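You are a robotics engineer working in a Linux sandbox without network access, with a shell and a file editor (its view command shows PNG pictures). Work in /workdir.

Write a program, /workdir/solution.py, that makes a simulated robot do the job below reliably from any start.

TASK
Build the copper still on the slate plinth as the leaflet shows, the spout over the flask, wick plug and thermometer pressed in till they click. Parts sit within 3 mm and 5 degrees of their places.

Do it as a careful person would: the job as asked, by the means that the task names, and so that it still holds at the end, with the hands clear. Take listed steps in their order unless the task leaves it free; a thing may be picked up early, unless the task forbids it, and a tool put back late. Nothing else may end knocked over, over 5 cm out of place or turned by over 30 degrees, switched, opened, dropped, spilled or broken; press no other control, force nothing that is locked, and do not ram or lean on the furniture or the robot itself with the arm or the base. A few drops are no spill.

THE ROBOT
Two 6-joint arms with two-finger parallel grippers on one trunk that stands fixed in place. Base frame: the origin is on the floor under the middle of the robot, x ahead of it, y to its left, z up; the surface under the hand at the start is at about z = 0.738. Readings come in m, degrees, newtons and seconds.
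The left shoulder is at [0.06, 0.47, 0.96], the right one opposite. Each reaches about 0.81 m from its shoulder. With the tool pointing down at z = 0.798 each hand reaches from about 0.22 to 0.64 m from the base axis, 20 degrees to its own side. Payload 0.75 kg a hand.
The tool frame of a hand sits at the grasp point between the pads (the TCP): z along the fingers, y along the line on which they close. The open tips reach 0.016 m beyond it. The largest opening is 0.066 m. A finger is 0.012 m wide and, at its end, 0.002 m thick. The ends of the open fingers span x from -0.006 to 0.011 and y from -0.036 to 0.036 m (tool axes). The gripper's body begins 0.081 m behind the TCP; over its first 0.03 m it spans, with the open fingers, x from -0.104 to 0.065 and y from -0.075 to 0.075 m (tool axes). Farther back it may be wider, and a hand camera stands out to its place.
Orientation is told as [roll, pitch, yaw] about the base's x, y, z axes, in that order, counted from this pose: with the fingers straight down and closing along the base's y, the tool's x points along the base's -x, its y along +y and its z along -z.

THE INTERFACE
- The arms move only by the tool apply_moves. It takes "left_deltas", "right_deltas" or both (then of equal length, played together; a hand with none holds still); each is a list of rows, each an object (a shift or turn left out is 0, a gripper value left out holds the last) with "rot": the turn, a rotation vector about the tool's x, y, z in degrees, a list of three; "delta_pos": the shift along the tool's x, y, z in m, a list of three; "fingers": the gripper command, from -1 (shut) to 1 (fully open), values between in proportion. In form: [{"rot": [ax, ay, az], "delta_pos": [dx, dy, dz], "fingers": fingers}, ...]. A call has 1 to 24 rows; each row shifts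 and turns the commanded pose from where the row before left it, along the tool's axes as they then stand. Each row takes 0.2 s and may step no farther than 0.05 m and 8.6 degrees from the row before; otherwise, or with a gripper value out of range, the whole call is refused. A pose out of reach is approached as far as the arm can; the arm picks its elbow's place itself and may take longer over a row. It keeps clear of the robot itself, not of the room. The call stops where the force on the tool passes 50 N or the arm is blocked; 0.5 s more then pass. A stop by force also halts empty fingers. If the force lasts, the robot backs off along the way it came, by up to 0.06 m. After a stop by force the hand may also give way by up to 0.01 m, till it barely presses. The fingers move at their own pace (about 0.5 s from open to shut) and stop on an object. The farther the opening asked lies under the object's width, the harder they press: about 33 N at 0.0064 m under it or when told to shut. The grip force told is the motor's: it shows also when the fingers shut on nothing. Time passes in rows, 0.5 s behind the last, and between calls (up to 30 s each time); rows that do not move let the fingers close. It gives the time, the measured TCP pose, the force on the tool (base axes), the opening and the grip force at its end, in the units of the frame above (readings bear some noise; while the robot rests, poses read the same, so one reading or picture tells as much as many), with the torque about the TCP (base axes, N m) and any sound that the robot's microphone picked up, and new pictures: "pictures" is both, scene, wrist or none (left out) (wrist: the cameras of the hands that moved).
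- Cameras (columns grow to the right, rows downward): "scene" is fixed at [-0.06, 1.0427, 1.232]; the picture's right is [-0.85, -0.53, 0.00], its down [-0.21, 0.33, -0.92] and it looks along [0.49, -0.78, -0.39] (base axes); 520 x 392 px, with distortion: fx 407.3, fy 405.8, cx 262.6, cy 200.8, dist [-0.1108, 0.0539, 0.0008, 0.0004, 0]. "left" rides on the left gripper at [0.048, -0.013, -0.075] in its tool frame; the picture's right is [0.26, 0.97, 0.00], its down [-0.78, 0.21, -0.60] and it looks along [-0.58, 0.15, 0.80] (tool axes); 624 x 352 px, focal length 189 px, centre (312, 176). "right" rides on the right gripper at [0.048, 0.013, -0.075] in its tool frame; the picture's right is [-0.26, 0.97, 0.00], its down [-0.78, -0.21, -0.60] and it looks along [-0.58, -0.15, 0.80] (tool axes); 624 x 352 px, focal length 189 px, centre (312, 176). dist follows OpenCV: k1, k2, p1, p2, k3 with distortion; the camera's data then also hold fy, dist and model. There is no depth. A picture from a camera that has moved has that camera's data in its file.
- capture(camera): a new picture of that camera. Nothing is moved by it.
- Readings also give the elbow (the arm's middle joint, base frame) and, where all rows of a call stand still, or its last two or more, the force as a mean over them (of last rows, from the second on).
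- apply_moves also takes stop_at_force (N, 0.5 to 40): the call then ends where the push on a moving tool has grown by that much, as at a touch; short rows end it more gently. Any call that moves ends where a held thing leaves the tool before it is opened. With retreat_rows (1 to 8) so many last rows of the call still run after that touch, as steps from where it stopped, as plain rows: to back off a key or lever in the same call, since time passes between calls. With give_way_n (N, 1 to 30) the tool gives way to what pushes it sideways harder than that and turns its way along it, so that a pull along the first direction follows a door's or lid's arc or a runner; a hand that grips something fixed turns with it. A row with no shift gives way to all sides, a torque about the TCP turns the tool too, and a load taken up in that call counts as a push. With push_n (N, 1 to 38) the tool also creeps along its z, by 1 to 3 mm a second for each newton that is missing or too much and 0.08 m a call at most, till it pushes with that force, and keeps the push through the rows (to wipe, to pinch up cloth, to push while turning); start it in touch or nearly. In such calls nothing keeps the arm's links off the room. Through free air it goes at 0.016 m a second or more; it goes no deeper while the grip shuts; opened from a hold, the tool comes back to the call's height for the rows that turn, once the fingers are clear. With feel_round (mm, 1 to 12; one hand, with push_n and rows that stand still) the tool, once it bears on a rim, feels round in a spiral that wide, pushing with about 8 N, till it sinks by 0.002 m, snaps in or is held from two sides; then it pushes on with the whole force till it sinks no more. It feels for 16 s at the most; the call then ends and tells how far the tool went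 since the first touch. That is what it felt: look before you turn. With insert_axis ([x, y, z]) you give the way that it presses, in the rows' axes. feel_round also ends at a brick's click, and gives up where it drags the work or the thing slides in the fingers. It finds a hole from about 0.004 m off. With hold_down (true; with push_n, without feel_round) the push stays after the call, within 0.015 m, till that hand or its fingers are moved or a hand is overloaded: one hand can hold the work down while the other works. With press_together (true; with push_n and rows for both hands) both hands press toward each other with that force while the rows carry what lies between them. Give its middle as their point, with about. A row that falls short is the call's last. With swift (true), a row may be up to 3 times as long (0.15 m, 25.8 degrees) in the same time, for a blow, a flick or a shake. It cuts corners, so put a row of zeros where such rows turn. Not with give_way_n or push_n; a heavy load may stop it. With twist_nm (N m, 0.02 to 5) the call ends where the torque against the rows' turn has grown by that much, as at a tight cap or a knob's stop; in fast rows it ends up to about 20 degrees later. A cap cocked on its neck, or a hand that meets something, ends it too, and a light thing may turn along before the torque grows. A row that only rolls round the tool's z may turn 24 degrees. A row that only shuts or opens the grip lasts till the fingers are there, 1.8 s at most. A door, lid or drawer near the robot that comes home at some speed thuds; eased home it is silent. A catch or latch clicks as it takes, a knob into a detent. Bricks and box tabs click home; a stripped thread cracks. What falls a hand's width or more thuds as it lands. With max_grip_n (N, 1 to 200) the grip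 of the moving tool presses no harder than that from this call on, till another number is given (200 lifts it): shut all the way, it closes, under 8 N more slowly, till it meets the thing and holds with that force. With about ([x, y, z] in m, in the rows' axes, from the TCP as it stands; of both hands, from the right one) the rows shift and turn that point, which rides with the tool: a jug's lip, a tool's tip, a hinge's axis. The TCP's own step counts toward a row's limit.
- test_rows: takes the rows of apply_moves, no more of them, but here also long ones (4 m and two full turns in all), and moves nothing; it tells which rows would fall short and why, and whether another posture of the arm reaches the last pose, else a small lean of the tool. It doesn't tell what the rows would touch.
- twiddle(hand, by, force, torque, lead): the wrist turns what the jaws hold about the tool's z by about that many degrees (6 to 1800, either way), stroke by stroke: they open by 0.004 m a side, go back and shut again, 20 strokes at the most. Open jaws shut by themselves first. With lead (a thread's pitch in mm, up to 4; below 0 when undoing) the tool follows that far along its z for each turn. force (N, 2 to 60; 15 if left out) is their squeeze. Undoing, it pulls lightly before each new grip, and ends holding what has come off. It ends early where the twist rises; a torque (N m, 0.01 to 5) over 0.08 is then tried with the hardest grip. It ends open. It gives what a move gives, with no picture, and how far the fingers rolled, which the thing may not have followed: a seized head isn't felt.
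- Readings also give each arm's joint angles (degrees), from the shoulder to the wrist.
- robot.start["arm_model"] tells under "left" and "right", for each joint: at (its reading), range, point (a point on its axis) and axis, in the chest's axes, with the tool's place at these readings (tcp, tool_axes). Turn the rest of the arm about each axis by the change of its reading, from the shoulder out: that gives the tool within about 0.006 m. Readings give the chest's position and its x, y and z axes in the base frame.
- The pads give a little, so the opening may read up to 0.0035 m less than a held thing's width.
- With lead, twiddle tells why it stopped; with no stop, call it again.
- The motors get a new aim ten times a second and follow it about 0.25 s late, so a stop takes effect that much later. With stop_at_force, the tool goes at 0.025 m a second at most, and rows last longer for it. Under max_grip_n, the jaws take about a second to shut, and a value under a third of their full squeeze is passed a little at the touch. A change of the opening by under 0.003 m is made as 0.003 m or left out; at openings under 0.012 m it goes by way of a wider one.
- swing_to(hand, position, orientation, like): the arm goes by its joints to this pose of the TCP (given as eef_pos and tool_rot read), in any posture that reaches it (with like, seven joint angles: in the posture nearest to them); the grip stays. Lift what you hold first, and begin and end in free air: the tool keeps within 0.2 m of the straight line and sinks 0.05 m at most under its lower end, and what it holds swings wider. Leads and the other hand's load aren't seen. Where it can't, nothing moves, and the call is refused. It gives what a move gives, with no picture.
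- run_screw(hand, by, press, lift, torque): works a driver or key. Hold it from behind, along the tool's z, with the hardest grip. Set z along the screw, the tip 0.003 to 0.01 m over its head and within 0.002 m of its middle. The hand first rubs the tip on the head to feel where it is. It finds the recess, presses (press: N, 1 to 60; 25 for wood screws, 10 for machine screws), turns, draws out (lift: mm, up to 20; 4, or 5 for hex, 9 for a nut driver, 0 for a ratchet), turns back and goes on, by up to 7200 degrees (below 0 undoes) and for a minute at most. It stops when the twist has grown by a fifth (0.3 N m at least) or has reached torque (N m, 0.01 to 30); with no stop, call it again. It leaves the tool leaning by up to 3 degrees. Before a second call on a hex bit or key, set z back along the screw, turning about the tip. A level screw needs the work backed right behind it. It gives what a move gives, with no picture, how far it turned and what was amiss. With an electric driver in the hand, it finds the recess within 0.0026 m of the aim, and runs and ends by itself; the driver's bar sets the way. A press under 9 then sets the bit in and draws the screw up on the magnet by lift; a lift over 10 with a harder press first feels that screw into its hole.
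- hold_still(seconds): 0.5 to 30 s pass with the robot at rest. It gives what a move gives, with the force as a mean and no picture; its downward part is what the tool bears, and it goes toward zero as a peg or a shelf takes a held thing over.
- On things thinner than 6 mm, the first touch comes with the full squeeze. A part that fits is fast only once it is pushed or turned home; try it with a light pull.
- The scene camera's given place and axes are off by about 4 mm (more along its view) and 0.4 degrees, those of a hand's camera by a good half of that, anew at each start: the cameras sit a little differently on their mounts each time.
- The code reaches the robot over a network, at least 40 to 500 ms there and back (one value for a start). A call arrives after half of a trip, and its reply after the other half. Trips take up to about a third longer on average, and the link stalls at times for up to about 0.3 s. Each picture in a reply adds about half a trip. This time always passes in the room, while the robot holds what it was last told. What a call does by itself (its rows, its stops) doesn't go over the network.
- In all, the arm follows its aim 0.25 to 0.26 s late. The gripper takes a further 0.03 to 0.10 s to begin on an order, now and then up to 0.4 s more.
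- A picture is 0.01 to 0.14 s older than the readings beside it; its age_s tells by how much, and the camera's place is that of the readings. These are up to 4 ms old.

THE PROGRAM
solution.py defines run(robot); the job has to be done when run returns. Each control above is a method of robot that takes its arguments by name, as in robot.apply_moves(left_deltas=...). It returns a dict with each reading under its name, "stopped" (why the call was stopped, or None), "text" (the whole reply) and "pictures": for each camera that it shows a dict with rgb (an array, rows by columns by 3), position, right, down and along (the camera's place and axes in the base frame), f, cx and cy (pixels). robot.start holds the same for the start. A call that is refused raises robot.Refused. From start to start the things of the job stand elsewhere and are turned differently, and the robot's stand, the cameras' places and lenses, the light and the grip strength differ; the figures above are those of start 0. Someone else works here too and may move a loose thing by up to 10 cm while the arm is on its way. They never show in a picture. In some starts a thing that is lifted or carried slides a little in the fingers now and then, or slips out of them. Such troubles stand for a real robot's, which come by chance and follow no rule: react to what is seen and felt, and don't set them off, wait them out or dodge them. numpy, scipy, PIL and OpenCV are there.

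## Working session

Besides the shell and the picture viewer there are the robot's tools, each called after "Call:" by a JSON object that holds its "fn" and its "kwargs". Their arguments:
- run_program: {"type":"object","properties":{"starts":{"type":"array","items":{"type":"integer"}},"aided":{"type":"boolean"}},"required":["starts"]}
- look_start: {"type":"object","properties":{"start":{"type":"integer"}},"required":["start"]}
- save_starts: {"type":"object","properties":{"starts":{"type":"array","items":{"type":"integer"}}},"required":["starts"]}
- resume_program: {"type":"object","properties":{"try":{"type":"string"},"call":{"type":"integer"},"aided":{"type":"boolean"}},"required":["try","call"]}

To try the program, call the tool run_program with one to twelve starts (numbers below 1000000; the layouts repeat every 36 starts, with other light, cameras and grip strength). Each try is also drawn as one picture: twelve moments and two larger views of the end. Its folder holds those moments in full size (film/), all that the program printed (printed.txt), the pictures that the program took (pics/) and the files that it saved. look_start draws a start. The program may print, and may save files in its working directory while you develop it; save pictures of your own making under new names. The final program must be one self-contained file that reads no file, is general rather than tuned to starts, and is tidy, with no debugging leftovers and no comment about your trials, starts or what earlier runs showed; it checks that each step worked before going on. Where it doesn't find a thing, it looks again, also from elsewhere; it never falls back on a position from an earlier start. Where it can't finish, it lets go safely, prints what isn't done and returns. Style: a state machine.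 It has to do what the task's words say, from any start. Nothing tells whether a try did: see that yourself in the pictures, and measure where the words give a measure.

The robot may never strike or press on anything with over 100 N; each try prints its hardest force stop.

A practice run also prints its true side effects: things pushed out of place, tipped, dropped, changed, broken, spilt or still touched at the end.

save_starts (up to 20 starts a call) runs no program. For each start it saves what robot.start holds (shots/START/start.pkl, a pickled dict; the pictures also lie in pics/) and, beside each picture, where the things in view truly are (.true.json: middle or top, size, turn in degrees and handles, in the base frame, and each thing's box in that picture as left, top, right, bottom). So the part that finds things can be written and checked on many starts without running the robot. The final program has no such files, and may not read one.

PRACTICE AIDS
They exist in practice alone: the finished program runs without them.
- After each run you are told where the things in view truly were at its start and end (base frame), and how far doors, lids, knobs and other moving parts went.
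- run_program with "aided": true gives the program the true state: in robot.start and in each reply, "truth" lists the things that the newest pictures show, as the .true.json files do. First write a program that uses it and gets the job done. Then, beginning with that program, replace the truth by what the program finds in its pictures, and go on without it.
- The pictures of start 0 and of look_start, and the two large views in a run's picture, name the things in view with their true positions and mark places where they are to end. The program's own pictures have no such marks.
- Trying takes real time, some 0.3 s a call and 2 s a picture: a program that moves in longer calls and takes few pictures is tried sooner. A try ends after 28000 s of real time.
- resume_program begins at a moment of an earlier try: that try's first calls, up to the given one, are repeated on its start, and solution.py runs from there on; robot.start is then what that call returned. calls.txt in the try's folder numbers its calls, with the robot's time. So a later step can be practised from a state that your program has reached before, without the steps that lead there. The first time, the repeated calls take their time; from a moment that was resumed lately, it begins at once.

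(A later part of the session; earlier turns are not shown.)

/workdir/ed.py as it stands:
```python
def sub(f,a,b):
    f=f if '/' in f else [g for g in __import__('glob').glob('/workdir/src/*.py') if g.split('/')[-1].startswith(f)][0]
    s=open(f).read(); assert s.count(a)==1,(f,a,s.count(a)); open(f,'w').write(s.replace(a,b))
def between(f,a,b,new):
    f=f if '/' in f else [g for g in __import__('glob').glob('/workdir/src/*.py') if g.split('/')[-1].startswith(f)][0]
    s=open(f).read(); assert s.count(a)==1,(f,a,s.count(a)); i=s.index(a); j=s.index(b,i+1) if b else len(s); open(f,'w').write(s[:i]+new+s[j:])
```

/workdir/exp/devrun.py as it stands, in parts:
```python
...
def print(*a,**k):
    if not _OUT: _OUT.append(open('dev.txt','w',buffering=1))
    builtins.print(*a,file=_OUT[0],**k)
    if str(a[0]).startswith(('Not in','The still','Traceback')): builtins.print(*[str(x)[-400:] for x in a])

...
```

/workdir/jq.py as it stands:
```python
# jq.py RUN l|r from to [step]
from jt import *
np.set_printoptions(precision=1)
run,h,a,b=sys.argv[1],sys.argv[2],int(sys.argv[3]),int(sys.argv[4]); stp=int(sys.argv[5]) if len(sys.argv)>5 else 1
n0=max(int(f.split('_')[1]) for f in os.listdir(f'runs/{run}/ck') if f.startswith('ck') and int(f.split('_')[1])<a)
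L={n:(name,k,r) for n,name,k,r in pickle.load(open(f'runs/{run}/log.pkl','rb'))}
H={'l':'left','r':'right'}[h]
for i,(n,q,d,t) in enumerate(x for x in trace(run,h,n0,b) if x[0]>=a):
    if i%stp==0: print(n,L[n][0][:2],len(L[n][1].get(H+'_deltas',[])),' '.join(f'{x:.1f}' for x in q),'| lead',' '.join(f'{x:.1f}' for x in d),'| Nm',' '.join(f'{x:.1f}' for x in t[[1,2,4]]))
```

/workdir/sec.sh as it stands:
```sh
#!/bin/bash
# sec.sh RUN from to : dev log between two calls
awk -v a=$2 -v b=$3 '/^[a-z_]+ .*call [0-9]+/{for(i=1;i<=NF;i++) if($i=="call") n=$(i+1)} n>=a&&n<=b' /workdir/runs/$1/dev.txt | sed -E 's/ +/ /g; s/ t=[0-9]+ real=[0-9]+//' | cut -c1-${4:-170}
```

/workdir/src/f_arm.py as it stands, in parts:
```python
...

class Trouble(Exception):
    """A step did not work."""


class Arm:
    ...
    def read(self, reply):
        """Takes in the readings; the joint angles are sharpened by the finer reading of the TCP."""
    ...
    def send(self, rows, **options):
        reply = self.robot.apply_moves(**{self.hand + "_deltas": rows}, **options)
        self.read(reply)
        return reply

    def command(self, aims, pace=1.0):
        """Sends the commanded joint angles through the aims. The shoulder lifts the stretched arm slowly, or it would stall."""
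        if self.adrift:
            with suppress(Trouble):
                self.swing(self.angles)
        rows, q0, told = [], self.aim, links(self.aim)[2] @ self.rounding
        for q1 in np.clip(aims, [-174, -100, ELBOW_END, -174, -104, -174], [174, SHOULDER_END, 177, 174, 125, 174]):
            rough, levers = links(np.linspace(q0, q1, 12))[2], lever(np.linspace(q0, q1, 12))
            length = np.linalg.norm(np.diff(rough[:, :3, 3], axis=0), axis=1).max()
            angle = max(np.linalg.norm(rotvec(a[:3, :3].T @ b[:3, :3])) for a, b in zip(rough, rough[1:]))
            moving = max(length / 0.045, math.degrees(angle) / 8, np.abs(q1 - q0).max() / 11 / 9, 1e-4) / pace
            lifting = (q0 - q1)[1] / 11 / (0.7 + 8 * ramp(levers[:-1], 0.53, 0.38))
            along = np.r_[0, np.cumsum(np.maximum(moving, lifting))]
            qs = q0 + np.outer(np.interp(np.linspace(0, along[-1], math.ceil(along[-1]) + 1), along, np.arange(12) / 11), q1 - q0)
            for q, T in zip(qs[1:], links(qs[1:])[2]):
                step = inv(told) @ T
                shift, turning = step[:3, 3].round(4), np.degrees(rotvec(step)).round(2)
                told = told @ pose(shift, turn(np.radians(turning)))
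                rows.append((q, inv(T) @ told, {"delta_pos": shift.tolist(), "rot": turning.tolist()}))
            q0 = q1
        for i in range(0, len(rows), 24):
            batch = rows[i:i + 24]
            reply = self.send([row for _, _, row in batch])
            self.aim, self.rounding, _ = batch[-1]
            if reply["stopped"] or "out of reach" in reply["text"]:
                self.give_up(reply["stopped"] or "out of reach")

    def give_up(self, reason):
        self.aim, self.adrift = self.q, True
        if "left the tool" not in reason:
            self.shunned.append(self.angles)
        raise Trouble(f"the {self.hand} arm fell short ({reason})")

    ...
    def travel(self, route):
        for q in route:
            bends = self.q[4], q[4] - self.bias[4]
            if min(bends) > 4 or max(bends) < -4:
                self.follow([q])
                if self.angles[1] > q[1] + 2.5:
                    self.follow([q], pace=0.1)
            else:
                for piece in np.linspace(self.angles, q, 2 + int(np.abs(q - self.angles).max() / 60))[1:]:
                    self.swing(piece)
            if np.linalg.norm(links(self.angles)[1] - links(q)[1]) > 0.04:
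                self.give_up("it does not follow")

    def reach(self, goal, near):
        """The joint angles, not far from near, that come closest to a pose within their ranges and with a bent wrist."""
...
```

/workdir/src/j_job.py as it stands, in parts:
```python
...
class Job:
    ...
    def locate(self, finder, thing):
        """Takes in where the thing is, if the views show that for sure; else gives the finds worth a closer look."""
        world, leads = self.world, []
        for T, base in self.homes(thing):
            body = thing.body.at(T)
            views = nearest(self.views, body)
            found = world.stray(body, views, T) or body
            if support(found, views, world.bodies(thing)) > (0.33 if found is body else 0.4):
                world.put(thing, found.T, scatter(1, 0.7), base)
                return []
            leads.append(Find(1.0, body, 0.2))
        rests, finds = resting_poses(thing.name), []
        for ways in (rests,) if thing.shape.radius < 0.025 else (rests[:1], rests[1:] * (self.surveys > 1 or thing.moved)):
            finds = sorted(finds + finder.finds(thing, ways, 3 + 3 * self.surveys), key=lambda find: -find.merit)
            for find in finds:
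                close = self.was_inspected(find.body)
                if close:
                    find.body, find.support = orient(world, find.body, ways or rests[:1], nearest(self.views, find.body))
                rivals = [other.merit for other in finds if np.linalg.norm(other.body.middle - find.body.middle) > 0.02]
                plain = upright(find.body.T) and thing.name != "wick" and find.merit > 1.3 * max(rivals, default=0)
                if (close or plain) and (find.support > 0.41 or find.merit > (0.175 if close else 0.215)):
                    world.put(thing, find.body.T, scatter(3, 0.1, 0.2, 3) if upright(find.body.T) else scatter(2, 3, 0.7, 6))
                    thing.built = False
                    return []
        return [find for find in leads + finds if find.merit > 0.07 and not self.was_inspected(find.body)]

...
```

View /workdir/v/o.png

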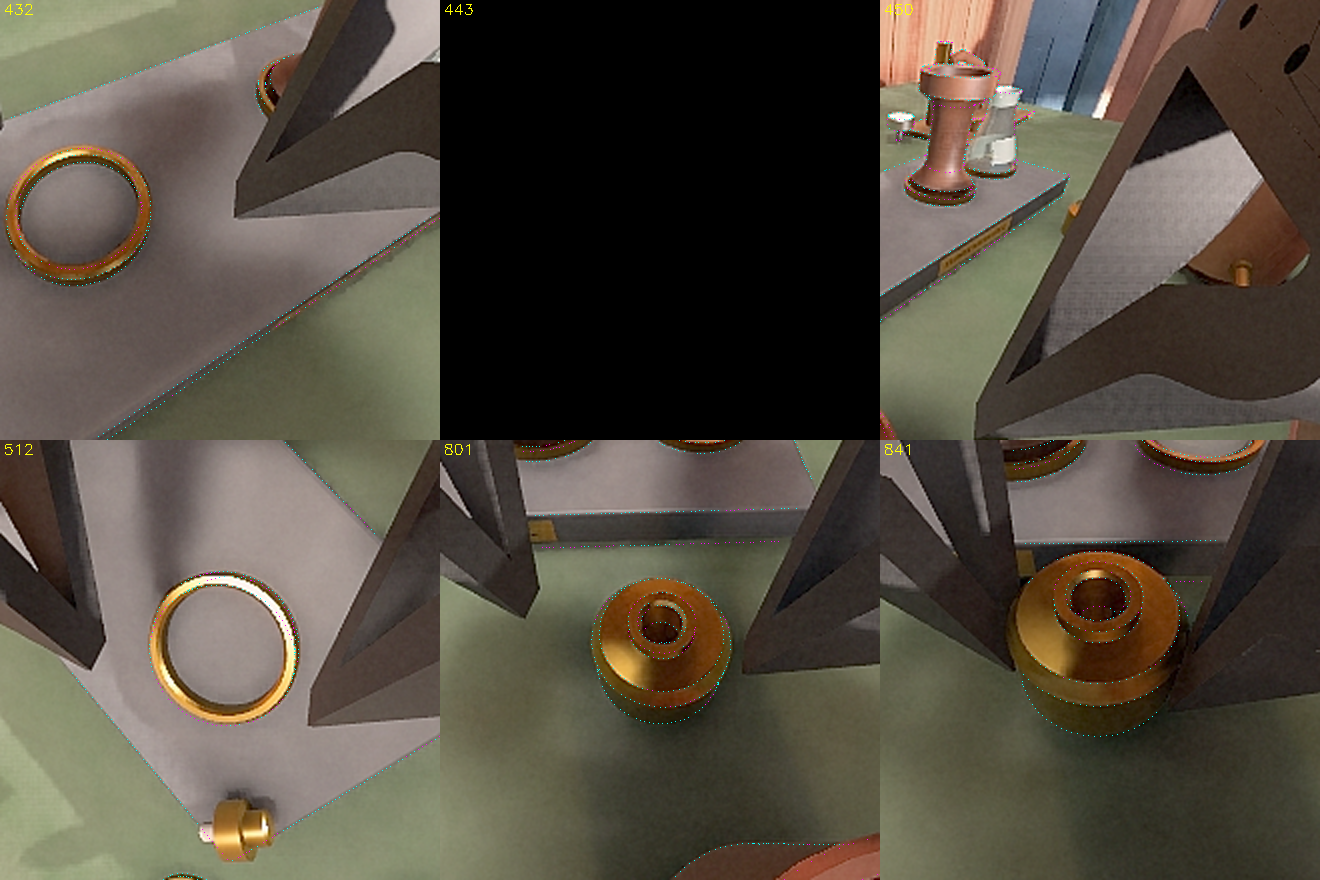

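```bash
cd /workdir && ./sec.sh 056_start216 384 420 200 | grep -E "travel" | head -8; ./sec.sh 056_start216 504 540 200 | grep -E "travel|settle" | head; ./sec.sh 056_start216 797 970 200 | grep -E "travel l|settle" | tail -22; python jq.py 056_start216 l 376 386; python jq.py 056_start216 l 512 520
```

```text
 travel l 2 -> [ -3. -28. 140. 0. 67. 12.] off [ 5.9 -0.8 4. 0.3 -5. 5.3]
 travel l 1 -> [ -8. 1. 112. -1. 67. 7.] off [ 0. 1.5 2.5 -0.6 -3.5 0.3]
 travel l 1 -> [-9. 17. 90. -0. 61. 7.] off [-0.6 -0.6 3.5 -0.3 -5.5 0.1]
 travel l 1 -> [-31. 26. 75. 1. 64. -16.] off [-1.4 -1.4 4.5 1.4 -2.1 -1.4]
 travel l 1 -> [-46. 36. 64. 1. 53. -31.] off [-1.1 -1.4 6. 1. -4.2 -0.7]
 travel l 1 -> [-56. 29. 69. 2. 69. -41.] off [-1. -3.3 6.6 1.7 -3.7 -1.8]
 travel l 1 -> [-38. 16. 93. -0. 72. -23.] off [ 1.4 1. 3.4 -0.2 -3.3 1.4]
 travel l 1 -> [-66. 20. 86. 3. 68. -51.] off [-1.4 -0.7 5.5 3.1 -4. -2. ]
 travel l 2 -> [-56. 38. 100. 59. 62. 43.] off [-0.2 1.3 -0.2 1.2 0.1 -1.6]
 settle 12x [-0. -0.1 0.7] [ 0.8 1.4 -2.2]
 settle 8x [-0.9 0.4 -0.8] [ 0.8 0.1 -1.7]
 travel l 1 -> [ -3. -28. 138. -6. 68. 18.] off [ 5.6 -1.3 2.3 -6.1 -3.2 11.6]
 travel l 1 -> [ -9. -1. 112. -1. 67. 8.] off [-0.2 -1.5 3. -1.2 -3.2 1.8]
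 travel l 1 -> [-8. 18. 88. -1. 64. 6.] off [ 0.2 0. 1.9 -0.7 -2.4 -0.1]
 travel l 1 -> [-32. 26. 76. 1. 63. -17.] off [-2.4 -2.4 5.2 1.1 -3.5 -1.6]
 travel l 1 -> [-46. 35. 64. 1. 53. -31.] off [-1.1 -2. 6.7 0.8 -3.6 -1.3]
 travel l 1 -> [-56. 29. 70. 1. 68. -41.] off [-0.8 -4. 8.1 1.5 -5.3 -0.9]
 travel l 1 -> [-38. 16. 94. -0. 71. -21.] off [ 1.2 0.5 4.5 -0.3 -4.2 3. ]
 settle 12x [ 4.2 -7.4 15.1] [ 0.5 0. -0.3]
 settle 12x [ 8. -9.9 20.2] [-0.4 0.2 0.1]
 settle 8x [ 4.6 -3.4 9.9] [ 1.2 0.5 -0.3]
 travel l 1 -> [ -2. -27. 138. -3. 68. 13.] off [ 6.4 0.3 2.1 -2.8 -3.5 7.3]
 travel l 1 -> [ -8. 2. 112. -2. 67. 9.] off [ 0.4 2. 2.3 -1.8 -3.4 2.1]
 travel l 1 -> [-10. 17. 89. -1. 64. 7.] off [-0.9 -0.5 2.8 -1.2 -2.5 0.1]
 travel l 1 -> [-32. 26. 76. 1. 63. -16.] off [-1.6 -1.9 4.8 0.7 -3.2 -1.1]
 travel l 1 -> [-46. 35. 66. 0. 53. -31.] off [-1.1 -2.2 7.6 0.1 -4. -1.1]
 travel l 1 -> [-56. 29. 69. 1. 69. -41.] off [-0.8 -2.9 6.8 1.1 -4.3 -1.5]
 travel l 1 -> [-39. 16. 93. -0. 72. -24.] off [ 0.8 1.2 3.4 -0.1 -3.9 0.7]
 travel l 1 -> [-65. 20. 86. 3. 69. -51.] off [-1.2 -0.8 5.4 2.8 -3.4 -1.3]
 travel l 1 -> [-57. 3. 108. 1. 68. -42.] off [-0.2 -0.6 2.8 0.6 -2.9 -0.3]
 travel l 1 -> [-39. -14. 129. -1. 66. -23.] off [ 2. 0.5 3. -0.7 -3.8 2.5]
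 travel l 1 -> [ 11. -46. 129. -8. 68. 11.] off [10.8 -0.8 4.3 -8.4 -1.7 11.4]
 travel l 1 -> [ 10. -44. 130. -7. 68. 11.] off [ 9.6 0.5 4.5 -6.6 -2.2 10.7]
 travel l 2 -> [-58. 43. 80. 12. 50. -56.] off [-0.8 1.3 1.7 0.9 -2.3 -1.4]
 settle 12x [ 3.4 -3.2 10.1] [1.4 0.8 0.6]
 settle 8x [ 3.5 -3.8 9.3] [-0.1 0.2 0.4]
 travel l 2 -> [-39. 32. 95. 11. 44. -55.] off [ 0.9 0.4 1.1 -1.3 -2.7 1.6]
 settle 12x [-2.7 3.1 1.7] [1.4 1.4 0.5]
 settle 12x [-5.7 6.9 -1.9] [2.6 2.9 0.7]
 settle 12x [-4.7 7.5 0. ] [3.2 2.4 0.7]
376 ap 2 -51.9 39.4 96.2 -52.8 22.2 -103.6 | lead 0.7 3.0 2.2 2.1 0.3 -2.0 | Nm -19.0 -11.9 -1.3
377 ap 1 -51.9 39.4 96.1 -52.6 22.1 -103.7 | lead 0.6 3.1 1.1 1.4 0.2 -1.3 | Nm -15.0 -8.4 -0.7
378 ap 1 -51.9 39.4 96.2 -53.0 22.2 -103.2 | lead 0.6 3.4 1.1 1.8 0.2 -1.9 | Nm -15.7 -7.8 -0.3
379 ap 1 -51.9 39.4 96.0 -52.1 22.2 -104.1 | lead 0.7 3.6 1.3 0.9 0.1 -1.0 | Nm -18.0 -8.1 0.0
380 ap 3 -52.0 39.4 95.9 -51.2 22.4 -104.7 | lead 0.6 0.8 1.3 0.7 0.1 -0.9 | Nm -9.0 -6.6 -0.9
381 ap 1 -52.1 39.4 95.6 -49.9 22.4 -105.5 | lead 0.8 0.9 1.5 -0.5 0.0 -0.1 | Nm -1.1 -0.0 0.2
382 ap 7 -51.4 34.3 100.6 -51.0 22.0 -103.5 | lead -0.1 -0.8 -3.7 10.4 4.1 -12.1 | Nm 1.1 -0.4 -0.5
383 ap 1 -51.4 34.3 100.6 -51.0 22.0 -103.5 | lead -0.1 -0.8 -3.7 10.4 4.1 -12.1 | Nm 1.3 -0.3 -0.5
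384 ap 1 -51.4 34.3 100.6 -51.0 22.0 -103.5 | lead -0.1 -0.8 -3.7 10.4 4.1 -12.1 | Nm 1.0 -0.6 -0.5
385 ap 1 -51.4 34.3 100.6 -50.8 22.2 -103.5 | lead -0.1 -0.8 -3.7 10.2 4.0 -12.1 | Nm 0.8 -0.3 -0.4
386 ap 4 -51.1 28.6 102.0 -49.0 23.7 -104.4 | lead 0.1 -0.3 -4.3 9.8 4.3 -11.6 | Nm 0.8 -0.6 -0.4
512 ap 1 -57.4 39.4 99.0 60.6 61.6 39.2 | lead -0.1 0.5 -3.8 -3.5 3.3 5.2 | Nm -0.3 0.6 0.5
513 ap 2 -57.4 39.3 98.9 60.2 61.6 40.2 | lead 0.0 -0.7 -3.3 -3.3 3.1 5.7 | Nm 0.1 -0.8 -0.7
514 ap 2 -57.4 39.4 98.9 60.5 61.6 40.0 | lead -0.0 -0.8 -3.3 -3.1 3.2 5.7 | Nm 0.6 -0.4 -0.5
515 ap 2 -57.4 39.4 98.8 60.2 61.4 39.5 | lead -0.0 -0.1 -3.3 -3.3 3.3 5.9 | Nm -0.0 -0.0 -0.0
516 ap 2 -57.4 39.4 98.9 60.4 61.5 39.4 | lead -0.0 -0.1 -3.3 -3.3 3.3 5.9 | Nm -0.0 0.6 0.4
517 ap 2 -57.4 39.4 98.9 60.1 61.4 39.6 | lead -0.0 -0.1 -3.3 -3.4 3.3 5.6 | Nm -0.1 0.2 0.2
518 ap 2 -57.4 39.4 98.9 60.0 61.6 39.6 | lead -0.0 -0.9 -3.3 -3.1 3.3 5.8 | Nm 0.7 0.0 -0.4
519 ap 2 -57.4 39.4 98.9 60.2 61.6 39.6 | lead 0.0 -1.1 -3.3 -3.3 3.2 5.9 | Nm 0.9 -0.0 -0.5
520 ap 2 -57.4 39.3 98.9 60.2 61.4 39.3 | lead 0.0 -1.1 -3.3 -3.3 3.4 6.0 | Nm 0.6 -0.5 -0.6
```

```bash
cd /workdir && cat > z.py <<'E'
import glob,re,numpy as np
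A=[]
for f in sorted(glob.glob('runs/0[3-9]*/dev.txt')):
    run=f.split('/')[1]
    if int(run[:3])<39: continue
    o=[]
    for l in open(f):
        if l.startswith('   travel'):
            q,d=[[float(x) for x in g.split()] for g in re.findall(r'\[([^\]]*)\]',l)]
            o.append(np.abs(d).max())
    if len(o)>40: print(run,len(o),np.round(np.sort(o)[-5:],1))
E
python z.py; grep -h STOPPED runs/0[345]*/dev.txt | cut -c1-230 | tail -20
```

```text
039_start102 88 [1.7 1.7 1.8 2.  2. ]
039_start106 82 [1.7 1.8 2.2 2.2 2.6]
039_start107 137 [2.  2.  2.1 2.3 2.5]
039_start126 140 [1.6 1.7 1.8 1.8 1.8]
039_start130 111 [1.8 1.8 1.9 2.  2.1]
041_start113 87 [1.6 1.7 2.  2.  2.1]
041_start124 128 [1.8 2.  2.  2.2 2.4]
041_start127 106 [1.8 2.  2.  2.  2. ]
041_start129 103 [1.8 2.  2.1 2.5 2.9]
041_start140 138 [1.7 1.7 1.8 2.1 2.2]
045_start183 57 [1.3 1.3 1.5 1.9 2. ]
046_start136 103 [1.9 1.9 2.  2.  2.2]
046_start147 160 [2.  2.  2.2 2.2 2.8]
046_start151 122 [1.7 1.7 1.8 1.9 2. ]
046_start158 91 [1.4 1.6 1.9 2.1 2.1]
046_start208 222 [3.1 3.8 4.  4.8 5.1]
049_start209 177 [2.  2.1 2.5 2.5 2.8]
049_start210 113 [1.7 1.7 1.7 1.9 2. ]
049_start211 143 [1.9 2.3 2.5 3.1 3.3]
049_start212 97 [1.9 1.9 2.3 2.3 2.5]
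049_start213 79 [1.9 1.9 1.9 1.9 2.1]
050_start213 71 [1.8 1.9 1.9 1.9 2.1]
056_start214 120 [1.7 1.8 1.8 1.8 1.9]
056_start215 87 [1.9 2.  2.1 2.1 2.4]
056_start216 338 [12.6 12.7 12.9 13.2 13.9]
056_start217 135 [1.6 1.6 1.9 1.9 2. ]
056_start218 91 [1.9 2.  2.  2.2 2.7]
  STOPPED 885 stopped in row 4 (right hand): the held thing left the tool; the commanded pose is now the measured one []
  STOPPED 424 stopped in row 11 (right hand): the arm was blocked; the commanded pose is now the measured one []
  STOPPED 488 stopped in row 11 (right hand): the arm was blocked; the commanded pose is now the measured one []
  STOPPED 491 stopped in row 18 (right hand): the arm was blocked; the commanded pose is now the measured one []
  STOPPED 555 stopped in row 7 (right hand): the held thing left the tool; the commanded pose is now the measured one []
  STOPPED 963 stopped in row 6 (right hand): the held thing left the tool; the commanded pose is now the measured one []
  STOPPED 538 stopped in row 6 (right hand): the held thing left the tool; the commanded pose is now the measured one []
  STOPPED 76 stopped in row 4 (left hand): the held thing left the tool; the commanded pose is now the measured one []
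  STOPPED 485 stopped in row 13 (left hand): the arm was blocked; the commanded pose is now the measured one []
  STOPPED 487 stopped in row 13 (left hand): the arm was blocked; the commanded pose is now the measured one []
  STOPPED 489 stopped in row 13 (left hand): the arm was blocked; the commanded pose is now the measured one []
  STOPPED 491 stopped in row 13 (left hand): the arm was blocked; the commanded pose is now the measured one []
  STOPPED 468 stopped in row 1 (right hand): the force on the tool passed its limit at 50 N (the readings are from after the stop); the commanded pose is now the measured one []
  STOPPED 341 stopped in row 2 (right hand): the force on the tool passed its limit at 54 N (the readings are from after the stop); the commanded pose is now the measured one []
  STOPPED 536 stopped in row 1 (right hand): the force on the tool passed its limit at 55 N (the readings are from after the stop); the commanded pose is now the measured one []
  STOPPED 486 stopped in row 12 (left hand): the arm was blocked; the commanded pose is now the measured one []
  STOPPED 488 stopped in row 13 (left hand): the arm was blocked; the commanded pose is now the measured one []
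  STOPPED 490 stopped in row 12 (left hand): the arm was blocked; the commanded pose is now the measured one []
  STOPPED 381 None ["left hand out of reach, approached as far as the arm can: row 1 (row 1: the arm can't take that pose from this posture; short by 0.0 m and 4.0 degrees)"]
  STOPPED 77 stopped in row 6 (left hand): the held thing left the tool; the commanded pose is now the measured one []
```

```bash
cd /workdir && cat > e.py <<'E'
from ed import *
sub('f_','''        self.read(reply)
        return reply

    def command''','''        self.read(reply)
        if shortfall(reply):
            self.aim, self.adrift = self.q, True
        return reply

    def command''')
sub('f_','''            reply = self.send([row for _, _, row in batch])
            self.aim, self.rounding, _ = batch[-1]
            if reply["stopped"] or "out of reach" in reply["text"]:
                self.give_up(reply["stopped"] or "out of reach")
''','''            self.aim, self.rounding, _ = batch[-1]
            reason = shortfall(self.send([row for _, _, row in batch]))
            if reason:
                self.give_up(reason)
''')
sub('f_','''class Trouble(Exception):''','''def shortfall(reply):
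    """Why a move has not got to its end, if it hasn't."""
    return reply["stopped"] or ("out of reach" if "out of reach" in reply["text"] else None)


class Trouble(Exception):''')
sub('f_','''                self.give_up("it does not follow")
''','''                self.give_up("it does not follow")
            self.adrift |= np.abs(np.delete(self.aim - self.q, 1)).max() > 5
''')
E
python e.py; cat > z.py <<'E'
import glob,re,numpy as np,collections
T=collections.defaultdict(list)
for f in sorted(glob.glob('runs/0[3-9]*/dev.txt')):
    for l in open(f):
        w=l.split()
        if w[:1]==['find'] and w[2]=='YES':
            if w[3].startswith('*'):
                m=[x for x in w[4:] if '*' in x]
                if m: T[w[1]].append(tuple(int(v) for v in m[0].split('@')[0].split(',')))
            elif w[1]!='holder': print(f.split('/')[1],l.strip()[:150])
for n,v in T.items(): print(n,len(v),sorted(v)[:5])
E
python z.py
```

```text
030_start93 find pillar YES  10,12@74,-46t0 18,9@62,-35t0 13,8@52,-37t0 20,48@59,-11t89*0mm 24,54@64,-35t89 12,24@56,-9t180 3s
037_start97 find cooler YES  25,48@29,-56t0 19,17@35,-43t0 30,14@66,-15t0 6s
056_start216 find burner YES  4,19@31,29t0 5,13@35,60t0 7,11@47,26t0 5,46@43,20t180 8,26@52,29t180 7,22@37,62t90 4s
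056_start216 find burner YES  8,26@45,19t0 10,14@52,30t0 4,17@31,29t0 6,46@46,19t180 8,27@53,29t180 9,25@52,31t180 5s
boiler 58 [(20, 54), (22, 46), (22, 48), (22, 52), (22, 52)]
cooler 50 [(16, 50), (19, 51), (20, 48), (21, 56), (23, 49)]
coil 48 [(21, 48), (24, 46), (25, 44), (25, 45), (25, 49)]
pillar 47 [(17, 49), (18, 56), (24, 53), (25, 58), (26, 56)]
dome 50 [(23, 53), (23, 53), (23, 59), (24, 52), (25, 52)]
column 48 [(19, 15), (44, 51), (46, 48), (52, 45), (52, 51)]
burner 53 [(10, 50), (27, 52), (28, 48), (32, 56), (35, 60)]
holder 46 [(26, 46), (28, 54), (29, 49), (30, 47), (30, 50)]
sieve 48 [(24, 62), (25, 55), (25, 57), (25, 61), (27, 53)]
stove 53 [(25, 41), (25, 50), (26, 52), (27, 13), (27, 47)]
flask 47 [(6, 51), (7, 44), (9, 43), (15, 41), (19, 43)]
thermometer 49 [(19, 60), (26, 44), (28, 46), (28, 64), (29, 43)]
wick 47 [(20, 47), (37, 34), (38, 35), (40, 39), (41, 38)]
pipe 2 [(27, 64), (33, 54)]
plinth 4 [(27, 51), (27, 64), (29, 62), (30, 65)]
```

```bash
cd /workdir && cat > e.py <<'E'
from ed import *
sub('j_','''                if (close or plain) and (find.support > 0.41 or find.merit > (0.175 if close else 0.215)):''','''                sharp = find.support > 0.41 and (find.contrast > 0.08 or thing.name == "flask")
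                if (close or plain) and (sharp or find.merit > (0.175 if close else 0.215)):''')
E
python e.py; cat src/h_plan.py
```

```text
# ---------------------------------------------------------------- keeping clear

PLATFORM = np.array([(-1.0, -1.0, 0.0), (0.175, 1.0, 0.84)])
SHOULDER_RADIUS = 0.095
FAR = 0.03
PUSHING_OPENING = 0.011
DRAG_RADIUS = 0.088     # the mean distance of the plinth's friction from its middle


class Space:
    """What one arm, with its fingers so far open, has to keep clear of."""

    def __init__(self, world, arm, opening, bodies, load=None, partner_at=()):
        self.arm, self.bodies, self.floor, self.ground = arm, bodies, world.floor, world.ground
        self.points = np.vstack(both_fingers(FINGER_POINTS, opening))
        if load:
            points = load.shape.points
            self.points = np.vstack([self.points, apply(inv(arm.T) @ load.T, points[::1 + len(points) // 90])])
        partner, self.partner = world.other(arm), np.zeros((0, 4))
        fingers = np.vstack(both_fingers(np.array([(3, 4, 4), (0, 10, -22), (0, 15, -55)]) * MM, partner.opening))
        for q in partner_at:
            self.partner = np.vstack([self.partner, np.column_stack(partner.body_balls(q)),
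                                      np.c_[apply(forward(partner.shoulder, q), fingers), [0.016, 0.022, 0.03] * 2]])

    def gaps(self, q):
        """For each row of joint angles the distance to each obstacle, up to FAR."""
        T = forward(self.arm.shoulder, q)
        middles, radii = self.arm.body_balls(q)
        points = np.concatenate([self.points @ np.swapaxes(T[:, :3, :3], 1, 2) + T[:, None, :3, 3], middles], 1)
        radii = np.r_[np.zeros(len(self.points)), radii + 4 * MM] * np.ones((len(q), 1))
        as_read = points + (forward(SHOULDER[self.arm.hand], q - self.arm.bias) - T)[:, None, :3, 3]    # where the robot takes them to be
        columns = [points[..., 2] - self.floor - radii, box_distance(points, *PLATFORM) - radii,
                   box_distance(as_read, *PLATFORM) - radii - 6 * MM,
                   (np.linalg.norm(points - self.arm.shoulder, axis=2) - radii)[:, :-4] - SHOULDER_RADIUS]
        spots, radii = points.reshape(-1, 3), radii.ravel()
        if self.ground:
            columns.append(self.ground.distance(spots) - radii)
        if len(self.partner):
            columns.append((cdist(spots, self.partner[:, :3]) - self.partner[:, 3]).min(1) - radii - 0.012)
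        spans = cdist(spots, np.reshape([body.middle for body in self.bodies], (-1, 3))) - radii[:, None]
        for body, span in zip(self.bodies, spans.T):
            gap = np.full(len(spots), FAR)
            k = np.flatnonzero(span < body.shape.radius + FAR)
            gap[k] = body.shape.distance(apply(inv(body.T), spots[k]), radii[k] + FAR) - radii[k]
            columns.append(gap)
        return np.minimum(np.stack([c.reshape(len(q), -1).min(1) for c in columns], 1), FAR)

    def route(self, goal, care=1.0):
        """Joint angles to pass, in straight joint moves, from where the arm stands to the goal, if there is a way.

        The clearance that is kept goes with care."""
        arm, ends = self.arm, np.array([self.arm.angles, goal])
        poses, end_gaps = forward(arm.shoulder, ends), self.gaps(ends)
        nodes = list(ends)
        for q, T in zip(ends, poses):
            back = unit((arm.shoulder - T[:3, 3]) * [1, 1, 0])
            moves = [(4, 0), (8, 0), (13, 0), (19, 0), (26, 0), (5, 5), (10, 5), (17, 8), (25, 10), (3, 12), (12, 16)]
            nodes += list(arm.solve_near(np.array([shifted(T, (a * UP + b * back) / 100) for a, b in moves]), q))
            for wrist in (ends[0, 3:], ends[1, 3:], (0, 45, ends[0, 5]), (0, 45, ends[1, 5])):
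                nodes += [np.r_[q[0], -25, 105, wrist], np.r_[q[0], -20, 70, wrist]]
        nodes = np.array([q for q in nodes if np.isfinite(q).all()])

        def clear(qs):
            T = forward(arm.shoulder, qs)
            away = cdist(T[:, :3, 3], poses[:, :3, 3]) + 0.001 * np.abs(qs[:, None, 3:] - ends[:, 3:]).max(2)
            need = np.minimum((np.minimum(0.7 * end_gaps, end_gaps - MM) + 0.15 * care * away[..., None]).min(1), 0.022 * care)
            return (self.gaps(qs) >= need).all(1)

        nodes = nodes[np.r_[True, True, clear(nodes[2:])]]
        spans = np.abs(nodes[:, None] - nodes) * [1.0, 1.0, 0.7, 0.35, 0.35, 0.25]
        costs, tested = np.linalg.norm(spans, axis=2) + 8.0, set()
        costs += 60.0 * (nodes[:, None, 4] * nodes[:, 4] < 0) * (1 + 2 * (np.minimum(
            *np.meshgrid(*[forward(arm.shoulder, nodes)[:, 2, 3]] * 2)) < self.floor + 0.25))
        while True:
            lengths, before = dijkstra(costs, indices=1, return_predecessors=True)
            if not np.isfinite(lengths[0]):
                return None
            path = [0]
            while path[-1] != 1:
                path.append(before[path[-1]])
            for i, j in zip(path, path[1:]):
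                if (i, j) not in tested:
                    tested.add((i, j))
                    if not clear(np.linspace(nodes[i], nodes[j], 4 + int(spans[i, j].sum() / 1.5))[1:-1]).all():
                        costs[i, j] = costs[j, i] = np.inf
                        break
            else:
                return nodes[path[1:]]


def strain(arm, q):
    """The cost of joint angles near their limits, a stretched elbow, a straight wrist or a shunned posture."""
    shunned = sum(4 * np.exp(-np.sum((q - bad) ** 2, -1) / 20 ** 2) for bad in arm.shunned)
    q = q - arm.bias
    room = np.minimum(q - Q_LOW, Q_HIGH - q) / [15, 12, 22, 25, 12, 20]
    room = np.concatenate([room, (np.abs(q[..., 4:5]) - 7) / 25], -1)
    return np.where((room > 0).all(-1), (2.5 * np.maximum(1 - room, 0) ** 2).sum(-1) + shunned, np.inf)


# ---------------------------------------------------------------- choosing grips and ways

PITCHES = np.array([-115, -100, -88, -76, -66, -56, -45, -30, -15, 0, 12, 24, 36, 46, 55, 63, 70, 77, 84, 92, 100, 115, 130, 142, 155])
TURNS = np.r_[0:360:15, 7, 22, 158, 173, 187, 202, 338, 353]


def grips(step):
    """Tool poses in the part's frame, by pitch about the line of the pads and turn about the part's axis."""
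    R = rot(2, TURNS)[None] @ (rot(0, np.array([90, -90])) if step.endwise else rot(1, 180 - PITCHES))[:, None]
    G = np.zeros(R.shape[:2] + (4, 4))
    G[..., :3, :3], G[..., 3, 3] = R, 1.0
    G[..., :3, 3] = (step.band * UP - R @ pad_point(step) / MM) * MM
    return G


def pad_point(step):
    """Where the part's axis passes between the pads, in the tool frame."""
    return np.array([3.6 - 0.07 * step.reach, 0, 16 - step.reach]) * MM


def open_for(step):
    return min(WIDEST, (step.width + step.play) * MM)


def levelled(step, T, arm):
    """The same pose of a round part, told with its y axis level and, if it stands, across the arm."""
    if step.keyed:
        return T
    level = np.cross(UP, T[:3, 2] if abs(T[2, 2]) < 0.97 else T[:3, 3] - arm.shoulder)
    return T @ pose(rotation=rot(2, heading(T[:3, :3].T @ level) - 90))


def rate(space, tools, rise):
    """Cost and joint angles (for both ways of the wrist) of tool poses that are reached from above."""
    arm = space.arm
    qs = [arm.solve(tools + np.outer([0, 0, s * rise, 0], [0, 0, 0, 1])) for s in (0, 0.35, 1)]
    lean = np.degrees(np.arccos(np.clip(-tools[..., 2, 2], -1, 1)))
    cost = strain(arm, qs[0]) + 0.5 * strain(arm, qs[2]) + (lean[..., None] / 55) ** 2
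    cost[~(np.ptp(qs, axis=0).max(-1) < 40)] = np.inf
    for q, least in zip(qs, (1.0 * MM, 1.0 * MM, 6 * MM)):
        k = np.isfinite(cost)
        if k.any():
            gaps = space.gaps(q[k])
            crowding = (1.2 * np.maximum(1 - gaps / 0.016, 0) ** 3).sum(1)
            cost[k] += np.where(gaps.min(1) > least, crowding, np.inf)
    return cost, qs[0]


@dataclass
class Leg:
    """One move of a part by one arm."""
    step: Step
    arm: Arm
    cost: float = np.inf
    grip: np.ndarray = None         # the tool's pose in the part's frame
    pick: np.ndarray = None         # joint angles at the pick
    place: np.ndarray = None        # and at the goal
    onto: Thing = None              # what the part is put on
    goal: np.ndarray = None         # its pose on that, unless it goes to its seat

    @property
    def final(self):
        return self.goal is None


def pick_rise(step, T=np.eye(4)):
    """From how high the fingers come down on the part at that pose."""
    top = (SHAPES[step.name].points @ T[2, :3]).max()
    return top + (step.reach + 22.5 - step.band * T[2, 2]) * MM


def seat_rise(step, T):
    return max((step.depth + step.over + 26) * MM, pick_rise(step, T))


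def pair(step, arm, picks, places):
    """The best pick and place that share a grip."""
    (c0, q0), (c1, q1) = picks, places
    best = Leg(step, arm)
    risks = step.risk + 3.0 * (step.name == "pipe") * np.cos(np.radians(TURNS)) ** 2     # it can swing between the pads
    for p in range(len(c0)):
        a, b = np.argwhere(np.isfinite(c0[p])), np.argwhere(np.isfinite(c1[p]))
        if len(a) and len(b):
            qa, qb = q0[p][tuple(a.T)], q1[p][tuple(b.T)]
            cost = c0[p][tuple(a.T)][:, None] + 1.3 * c1[p][tuple(b.T)] + 1.5 * (a[:, 1:] != b[:, 1]) + risks[a[:, :1]]
            cost += cdist(qa[:, 3:], qb[:, 3:], "cityblock") / 250 + np.abs(qa[:, 3:] - REST[3:]).sum(1)[:, None] / 400
            if step.keyed:
                cost[a[:, :1] != b[:, 0]] = np.inf
            i, j = np.unravel_index(np.argmin(cost), cost.shape)
            if cost[i, j] < best.cost:
                best = Leg(step, arm, cost[i, j], grips(step)[p, a[i, 0]], qa[i], qb[j])
    return best


def room(world, points, *without):
    """How far the table is free round each point, but for some things."""
    taken = np.vstack([apply(b.T, b.shape.points[::3]) for b in world.bodies(*without)])
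    return np.minimum(cKDTree(taken[:, :2]).query(points[:, :2])[0], world.ground.room_at(points))


def free_spots(world, step, count=7):
    """Places on the table, within reach of both arms, where the part can be put down."""
    thing = world.things[step.name]
    spots = np.stack(np.meshgrid(np.arange(0.23, 0.62, 0.015), np.arange(-0.33, 0.34, 0.015), [world.floor]), -1).reshape(-1, 3)
    free = room(world, spots, thing) - thing.shape.high[1]
    reach = np.max([np.linalg.norm((spots - arm.shoulder)[:, :2], axis=1) for arm in world.arms], axis=0)
    merit = np.where(free > 0.018, np.minimum(free, max(0.05, thing.shape.radius)) - 0.3 * reach, -np.inf)
    chosen = []
    while len(chosen) < count and np.isfinite(merit.max()):
        chosen.append(spots[np.argmax(merit)])
        merit[np.linalg.norm(spots - chosen[-1], axis=1) < 0.055] = -np.inf
    return chosen


def rests(world, step):
    """Poses in which the part stays put on its way, each with what it then rests on."""
    thing, holder, ways = world.things[step.name], world.things["holder"], [np.eye(4)] * (step.name != "pipe")
    if step.name == "pipe" or step.clicks or not upright(thing.T):
        ways += [way for way in resting_poses(step.name) if -0.55 < way[2, 2] < 0.1]
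    turns = [pose(rotation=R) for R in rot(2, np.arange(0, 360, 30))]
    ways = [each @ way for way in ways for each in (turns[::2] if step.keyed or not upright(way) else turns[:1])]
    places = [(holder.T @ PIPE_IN_HOLDER @ each, holder) for each in turns[2:-1] if step.name == "pipe" and holder.known]
    for T, onto in places + [(shifted(way, spot), world.table) for way, spot in product(ways, free_spots(world, step))]:
        if upright(T) and not step.keyed or room(world, apply(T, thing.shape.points[::5]), thing, onto).min() > 0.018:
            yield T, onto


def seat_pose(world, step):
    """Where the part is to sit, on the parts as they stand."""
    things = world.things
    T = pose((things[step.base].T @ step.seat)[:3, 3], things["plinth"].T[:3, :3])
    if step.name == "pipe":
        span = apply(things["coil"].T, [0, 0, 0.094]) - T[:3, 3]
        T[:3, :3] = rot(2, heading(span))
        T[:3, 3] += T[:3, 0] * (np.linalg.norm(span[:2]) - PIPE_SPAN * MM) / 2
    return T


def drawn_place(world, step):
    """Where the leaflet has the part, on the plinth as it stands."""
    below = next((other for other in STEPS if other.name == step.base), None)
    return (drawn_place(world, below) if below else world.things["plinth"].T) @ step.seat


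def options(world, step, T, rise, others):
    """For each arm the costs and joint angles of all grips on the part at that pose, among the other bodies."""
    bodies = others + [world.things[step.name].body.at(T)]
    return [rate(Space(world, arm, open_for(step), bodies), levelled(step, T, arm) @ grips(step), rise) for arm in world.arms]


def foreseen(world, step, done):
    """The bodies round the step's part as they will stand when some other steps are done."""
    places = {other.name: drawn_place(world, other) for other in done if not world.things[other.name].built}
    return [body.at(places.get(body.name, body.T)) for body in world.bodies(world.things[step.name])]


def plan(world, step, aside=False):
    """The next leg of a part's way to its seat: straight there, or aside to a spot where it is gripped anew."""
    thing = world.things[step.name]
    kinds = step.kinds(head_down=thing.T[2, 2] < -0.9)
    now, then = world.bodies(thing), foreseen(world, step, STEPS[:ORDER[step.name]])
    seat = drawn_place(world, step) if aside else seat_pose(world, step)

    def rated(T, rise, others):
        return [options(world, kind, T, rise(kind, T), others) for kind in kinds]

    def best(picks, places):
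        return min((pair(kind, arm, a, b) for kind, *both in zip(kinds, picks, places)
                    for arm, a, b in zip(world.arms, *both)), key=lambda each: each.cost)

    def by_grip(costs):
        return np.concatenate([kind.risk / 2 + cost.min(2 if step.keyed else (1, 2)).ravel()
                               for kind, both in zip(kinds, costs) for cost, _ in both])

    picks, seats = rated(thing.T, pick_rise, now), rated(seat, seat_rise, then)
    legs = [] if aside else [replace(best(picks, seats), onto=world.things[step.base])]
    stops = [(rest, onto, rated(rest, pick_rise, now)) for rest, onto in rests(world, step)] if aside or legs[0].cost > 6 else []
    if stops:
        tolls = np.array([7.0 if step.keyed and not upright(rest) else 1.5 for rest, _, _ in stops])
        onward = np.array([best(rated(rest, pick_rise, then) if aside else there, seats).cost for rest, _, there in stops])
        holds = np.array([by_grip(there) for _, _, there in stops])
        hops = np.array([(hold + holds).min(1) for hold in holds]) + tolls + 3
        for _ in range(2):
            onward = np.minimum(onward, (hops + onward).min(1))
        for (rest, onto, there), further in zip(stops, tolls + onward):
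            leg = best(picks, there)
            legs.append(replace(leg, cost=0.55 * leg.cost + further, onto=onto, goal=inv(onto.T) @ rest))
    leg = min(legs, key=lambda each: each.cost, default=None)
    if leg is None or not np.isfinite(leg.cost):
        raise Trouble(f"no grip takes the {step.name} to its place")
    leg.grip = inv(thing.T) @ levelled(step, thing.T, leg.arm) @ leg.grip
    return leg


def in_the_way(world, step):
    """Later steps whose parts have to go aside now: they hem in this step's part, or the growing still will hem them in."""
    def pick_cost(each, others):
        return min(20.0, *(cost.min() for kind in each.kinds()[1:]
                           for cost, _ in options(world, kind, world.things[kind.name].T, pick_rise(kind), others)))

    part = world.things[step.name]
    cost = pick_cost(step, world.bodies(part))
    for later in STEPS[ORDER[step.name] + 1:]:
        thing = world.things[later.name]
        if thing.known and not thing.built:
            if cost > 9 and pick_cost(step, world.bodies(part, thing)) < cost - 6:
                yield later
            elif (pick_cost(later, foreseen(world, later, STEPS[:ORDER[later.name]])) > 9 and
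                  pick_cost(later, foreseen(world, later, [step])) > pick_cost(later, world.bodies(thing)) + 1):
                yield later


def flat(points):
    """The x and y of points as complex numbers."""
    return points[..., 0] + 1j * points[..., 1]


def towed(places, rings, shifts):
    """The plinth's places (middle and direction, both flat) after each ring was pulled by each shift; it trails behind."""
    middle, way, rings = places[..., 0, None, None], places[..., 1, None, None], rings[:, None]
    pin = middle + rings * way + shifts
    for _ in range(6):
        way = way * np.exp(1j * (shifts / way).imag * rings / (DRAG_RADIUS ** 2 + rings ** 2) / 6)
    return np.stack([pin - rings * way, way], -1)


def plan_tow(world, home):
    """The first of one or two legs that bring the plinth's rings into better reach, if that is worth it.

    The plinth stays near its home pose."""
    plinth, rings = world.things["plinth"], np.array([tow.seat[0, 3] for tow in TOWS])
    now, home, outline = flat(plinth.T.T[[3, 0]]), flat(home.T[[3, 0]]), flat(plinth.shape.solids[0].creases[::5])

    def hardship(places, leeway=1.0):
        reach = np.min([abs(places[..., :1] + places[..., 1:] * rings - flat(arm.shoulder)) for arm in world.arms], axis=0)
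        reach[..., 0] += 0.04 * ramp(reach[..., 0] - reach[..., 1], 0.085, 0.12)    # the hand has to come round the pillar
        strayed = np.maximum(abs(places[..., 0] - home[0]) / 0.044, abs(np.angle(places[..., 1] / home[1], True)) / 26)
        return np.where(strayed > leeway, np.inf, np.sum((np.maximum(reach - [0.62, 0.63, 0.64], 0) / 0.02) ** 2, -1))

    def room_round(places):
        points = places[..., :1] + places[..., 1:] * outline
        return room(world, np.c_[points.real.ravel(), points.imag.ravel(), np.zeros(points.size)], plinth).reshape(points.shape)

    def fits(places):
        return (room_round(places) > np.minimum(room_round(now) - 0.002, 0.012)).all(-1)

    picks = [[rate(Space(world, arm, open_for(tow), world.bodies()), plinth.T @ tow.seat @ grips(tow), pick_rise(tow))
              for arm in world.arms] for tow in TOWS]
    handy = np.array([[cost.min() < 5.5 for cost, _ in both] for both in picks])
    firsts = towed(now, rings, 0.08 * flat(disc(33)))
    which, shift = np.nonzero(handy.any(1)[:, None] & np.isfinite(hardship(firsts)) & fits(firsts) & fits((firsts + now) / 2))
    firsts, shifts = firsts[which, shift], 0.08 * flat(disc(11))
    seconds = towed(firsts, rings[handy.any(1)], shifts)
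    costs = hardship(seconds) + 4 * (shifts != 0) + 0.02 * hardship(firsts)[:, None, None]
    worth = costs < hardship(now, 1.08) - (3 if plinth.moved else 10)
    worth[worth] = fits(seconds[worth])
    costs = costs.min((1, 2), where=worth, initial=np.inf)
    for k in np.argsort(costs)[:min(np.isfinite(costs).sum(), 30)]:
        tow, (middle, way) = TOWS[which[k]], firsts[k]
        goal = pose([middle.real, middle.imag, world.floor], rot(2, np.angle(way, True)))
        for arm, pick in compress(zip(world.arms, picks[which[k]]), handy[which[k]]):
            space = Space(world, arm, open_for(tow), world.bodies(plinth))
            leg = pair(tow, arm, pick, rate(space, goal @ tow.seat @ grips(tow), pick_rise(tow)))
            if np.isfinite(leg.cost) and np.abs(leg.place - leg.pick).max() < 60:
                return replace(leg, grip=tow.seat @ leg.grip, onto=world.table, goal=inv(world.table.T) @ goal)
    return None


def plan_carry(world, step, arm, goal, rise):
    """The turn about its axis with which the held part is best put at the goal, and the joint angles there."""
    thing = arm.load
    hold, across = inv(thing.local), (inv(goal) @ levelled(step, goal, arm))[:3, 1]
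    spins = [0.0] if step.keyed else np.arange(0, 360, 7.5) + heading(across) - heading(hold[:3, 1])
    spins = np.array([pose(rotation=rot(2, a)) for a in spins])
    space = Space(world, arm, open_for(step), world.bodies(thing))
    cost, q = rate(space, goal @ spins @ hold, rise)
    cost = cost + np.abs(q - arm.angles)[..., 3:].sum(-1) / 300 + 1.2 * (q[..., 4] * arm.angles[4] < 0)
    i, j = np.unravel_index(np.argmin(np.nan_to_num(cost, nan=np.inf)), cost.shape)
    if not np.isfinite(cost[i, j]):
        raise Trouble(f"the {step.name} can't be set down as it is held")
    return spins[i], q[i, j]


def plan_push(world, step):
    """The arm and the joint angles with which the finger tips best press on a plug's head."""
    tools = seat_pose(world, step) @ grips(replace(step, band=step.head + step.depth, reach=0))
    rated = [(arm, *rate(Space(world, arm, PUSHING_OPENING, world.bodies(world.things[step.name])), tools, 0.03))
             for arm in world.arms]
    arm, cost, q = min(rated, key=lambda each: each[1].min())
    if not np.isfinite(cost.min()):
        raise Trouble(f"no hand can press on the {step.name}")
    return arm, q.reshape(-1, 6)[cost.argmin()]


def viewpoints(space, point, slant, others):
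    """Joint angles and places from which an arm's camera sees a point, best first.

    It should look down by about slant, and another way than from the other places."""
    arm = space.arm
    d, high, around, roll = (a.ravel() for a in np.meshgrid(
        [0.15, 0.18, 0.22, 0.27, 0.33, 0.4, 0.48], [10, 22, 35, 50, 65, 78], np.arange(0, 360, 18), [0, -35, 35, 90, -90, 140, 220]))
    R = rot(2, around) @ rot(1, 90 + high) @ rot(2, 90 + roll)
    cameras = np.tile(np.eye(4), (len(d), 1, 1))
    cameras[:, :3, :3], cameras[:, :3, 3] = R @ rot(0, -20), point - d[:, None] * R[:, :, 2]
    q = arm.solve(cameras @ inv(arm.camera.local))
    cost = d / 0.07 + ((high - slant) / 30) ** 2
    for eye in others:
        alike = R[:, :, 2] @ unit(point - eye)
        cost += 1.2 * (R[:, :2, 2] @ unit((point - eye)[:2])) ** 2 + 3.0 * ramp(alike, 0.8, 1.0)
    cost = cost[:, None] + strain(arm, q) + np.abs(q[..., 3:] - REST[3:]).sum(-1) / 150 + 2.0 * (q[..., 4] < 0)
    order = np.argsort(np.nan_to_num(cost, nan=np.inf).ravel())[:np.isfinite(cost).sum()]
    for start in range(0, min(len(order), 800), 80):
        batch = order[start:start + 80]
        for k in batch[space.gaps(q.reshape(-1, 6)[batch]).min(1) > 0.024]:
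            yield q.reshape(-1, 6)[k], cameras[k // 2, :3, 3]
```

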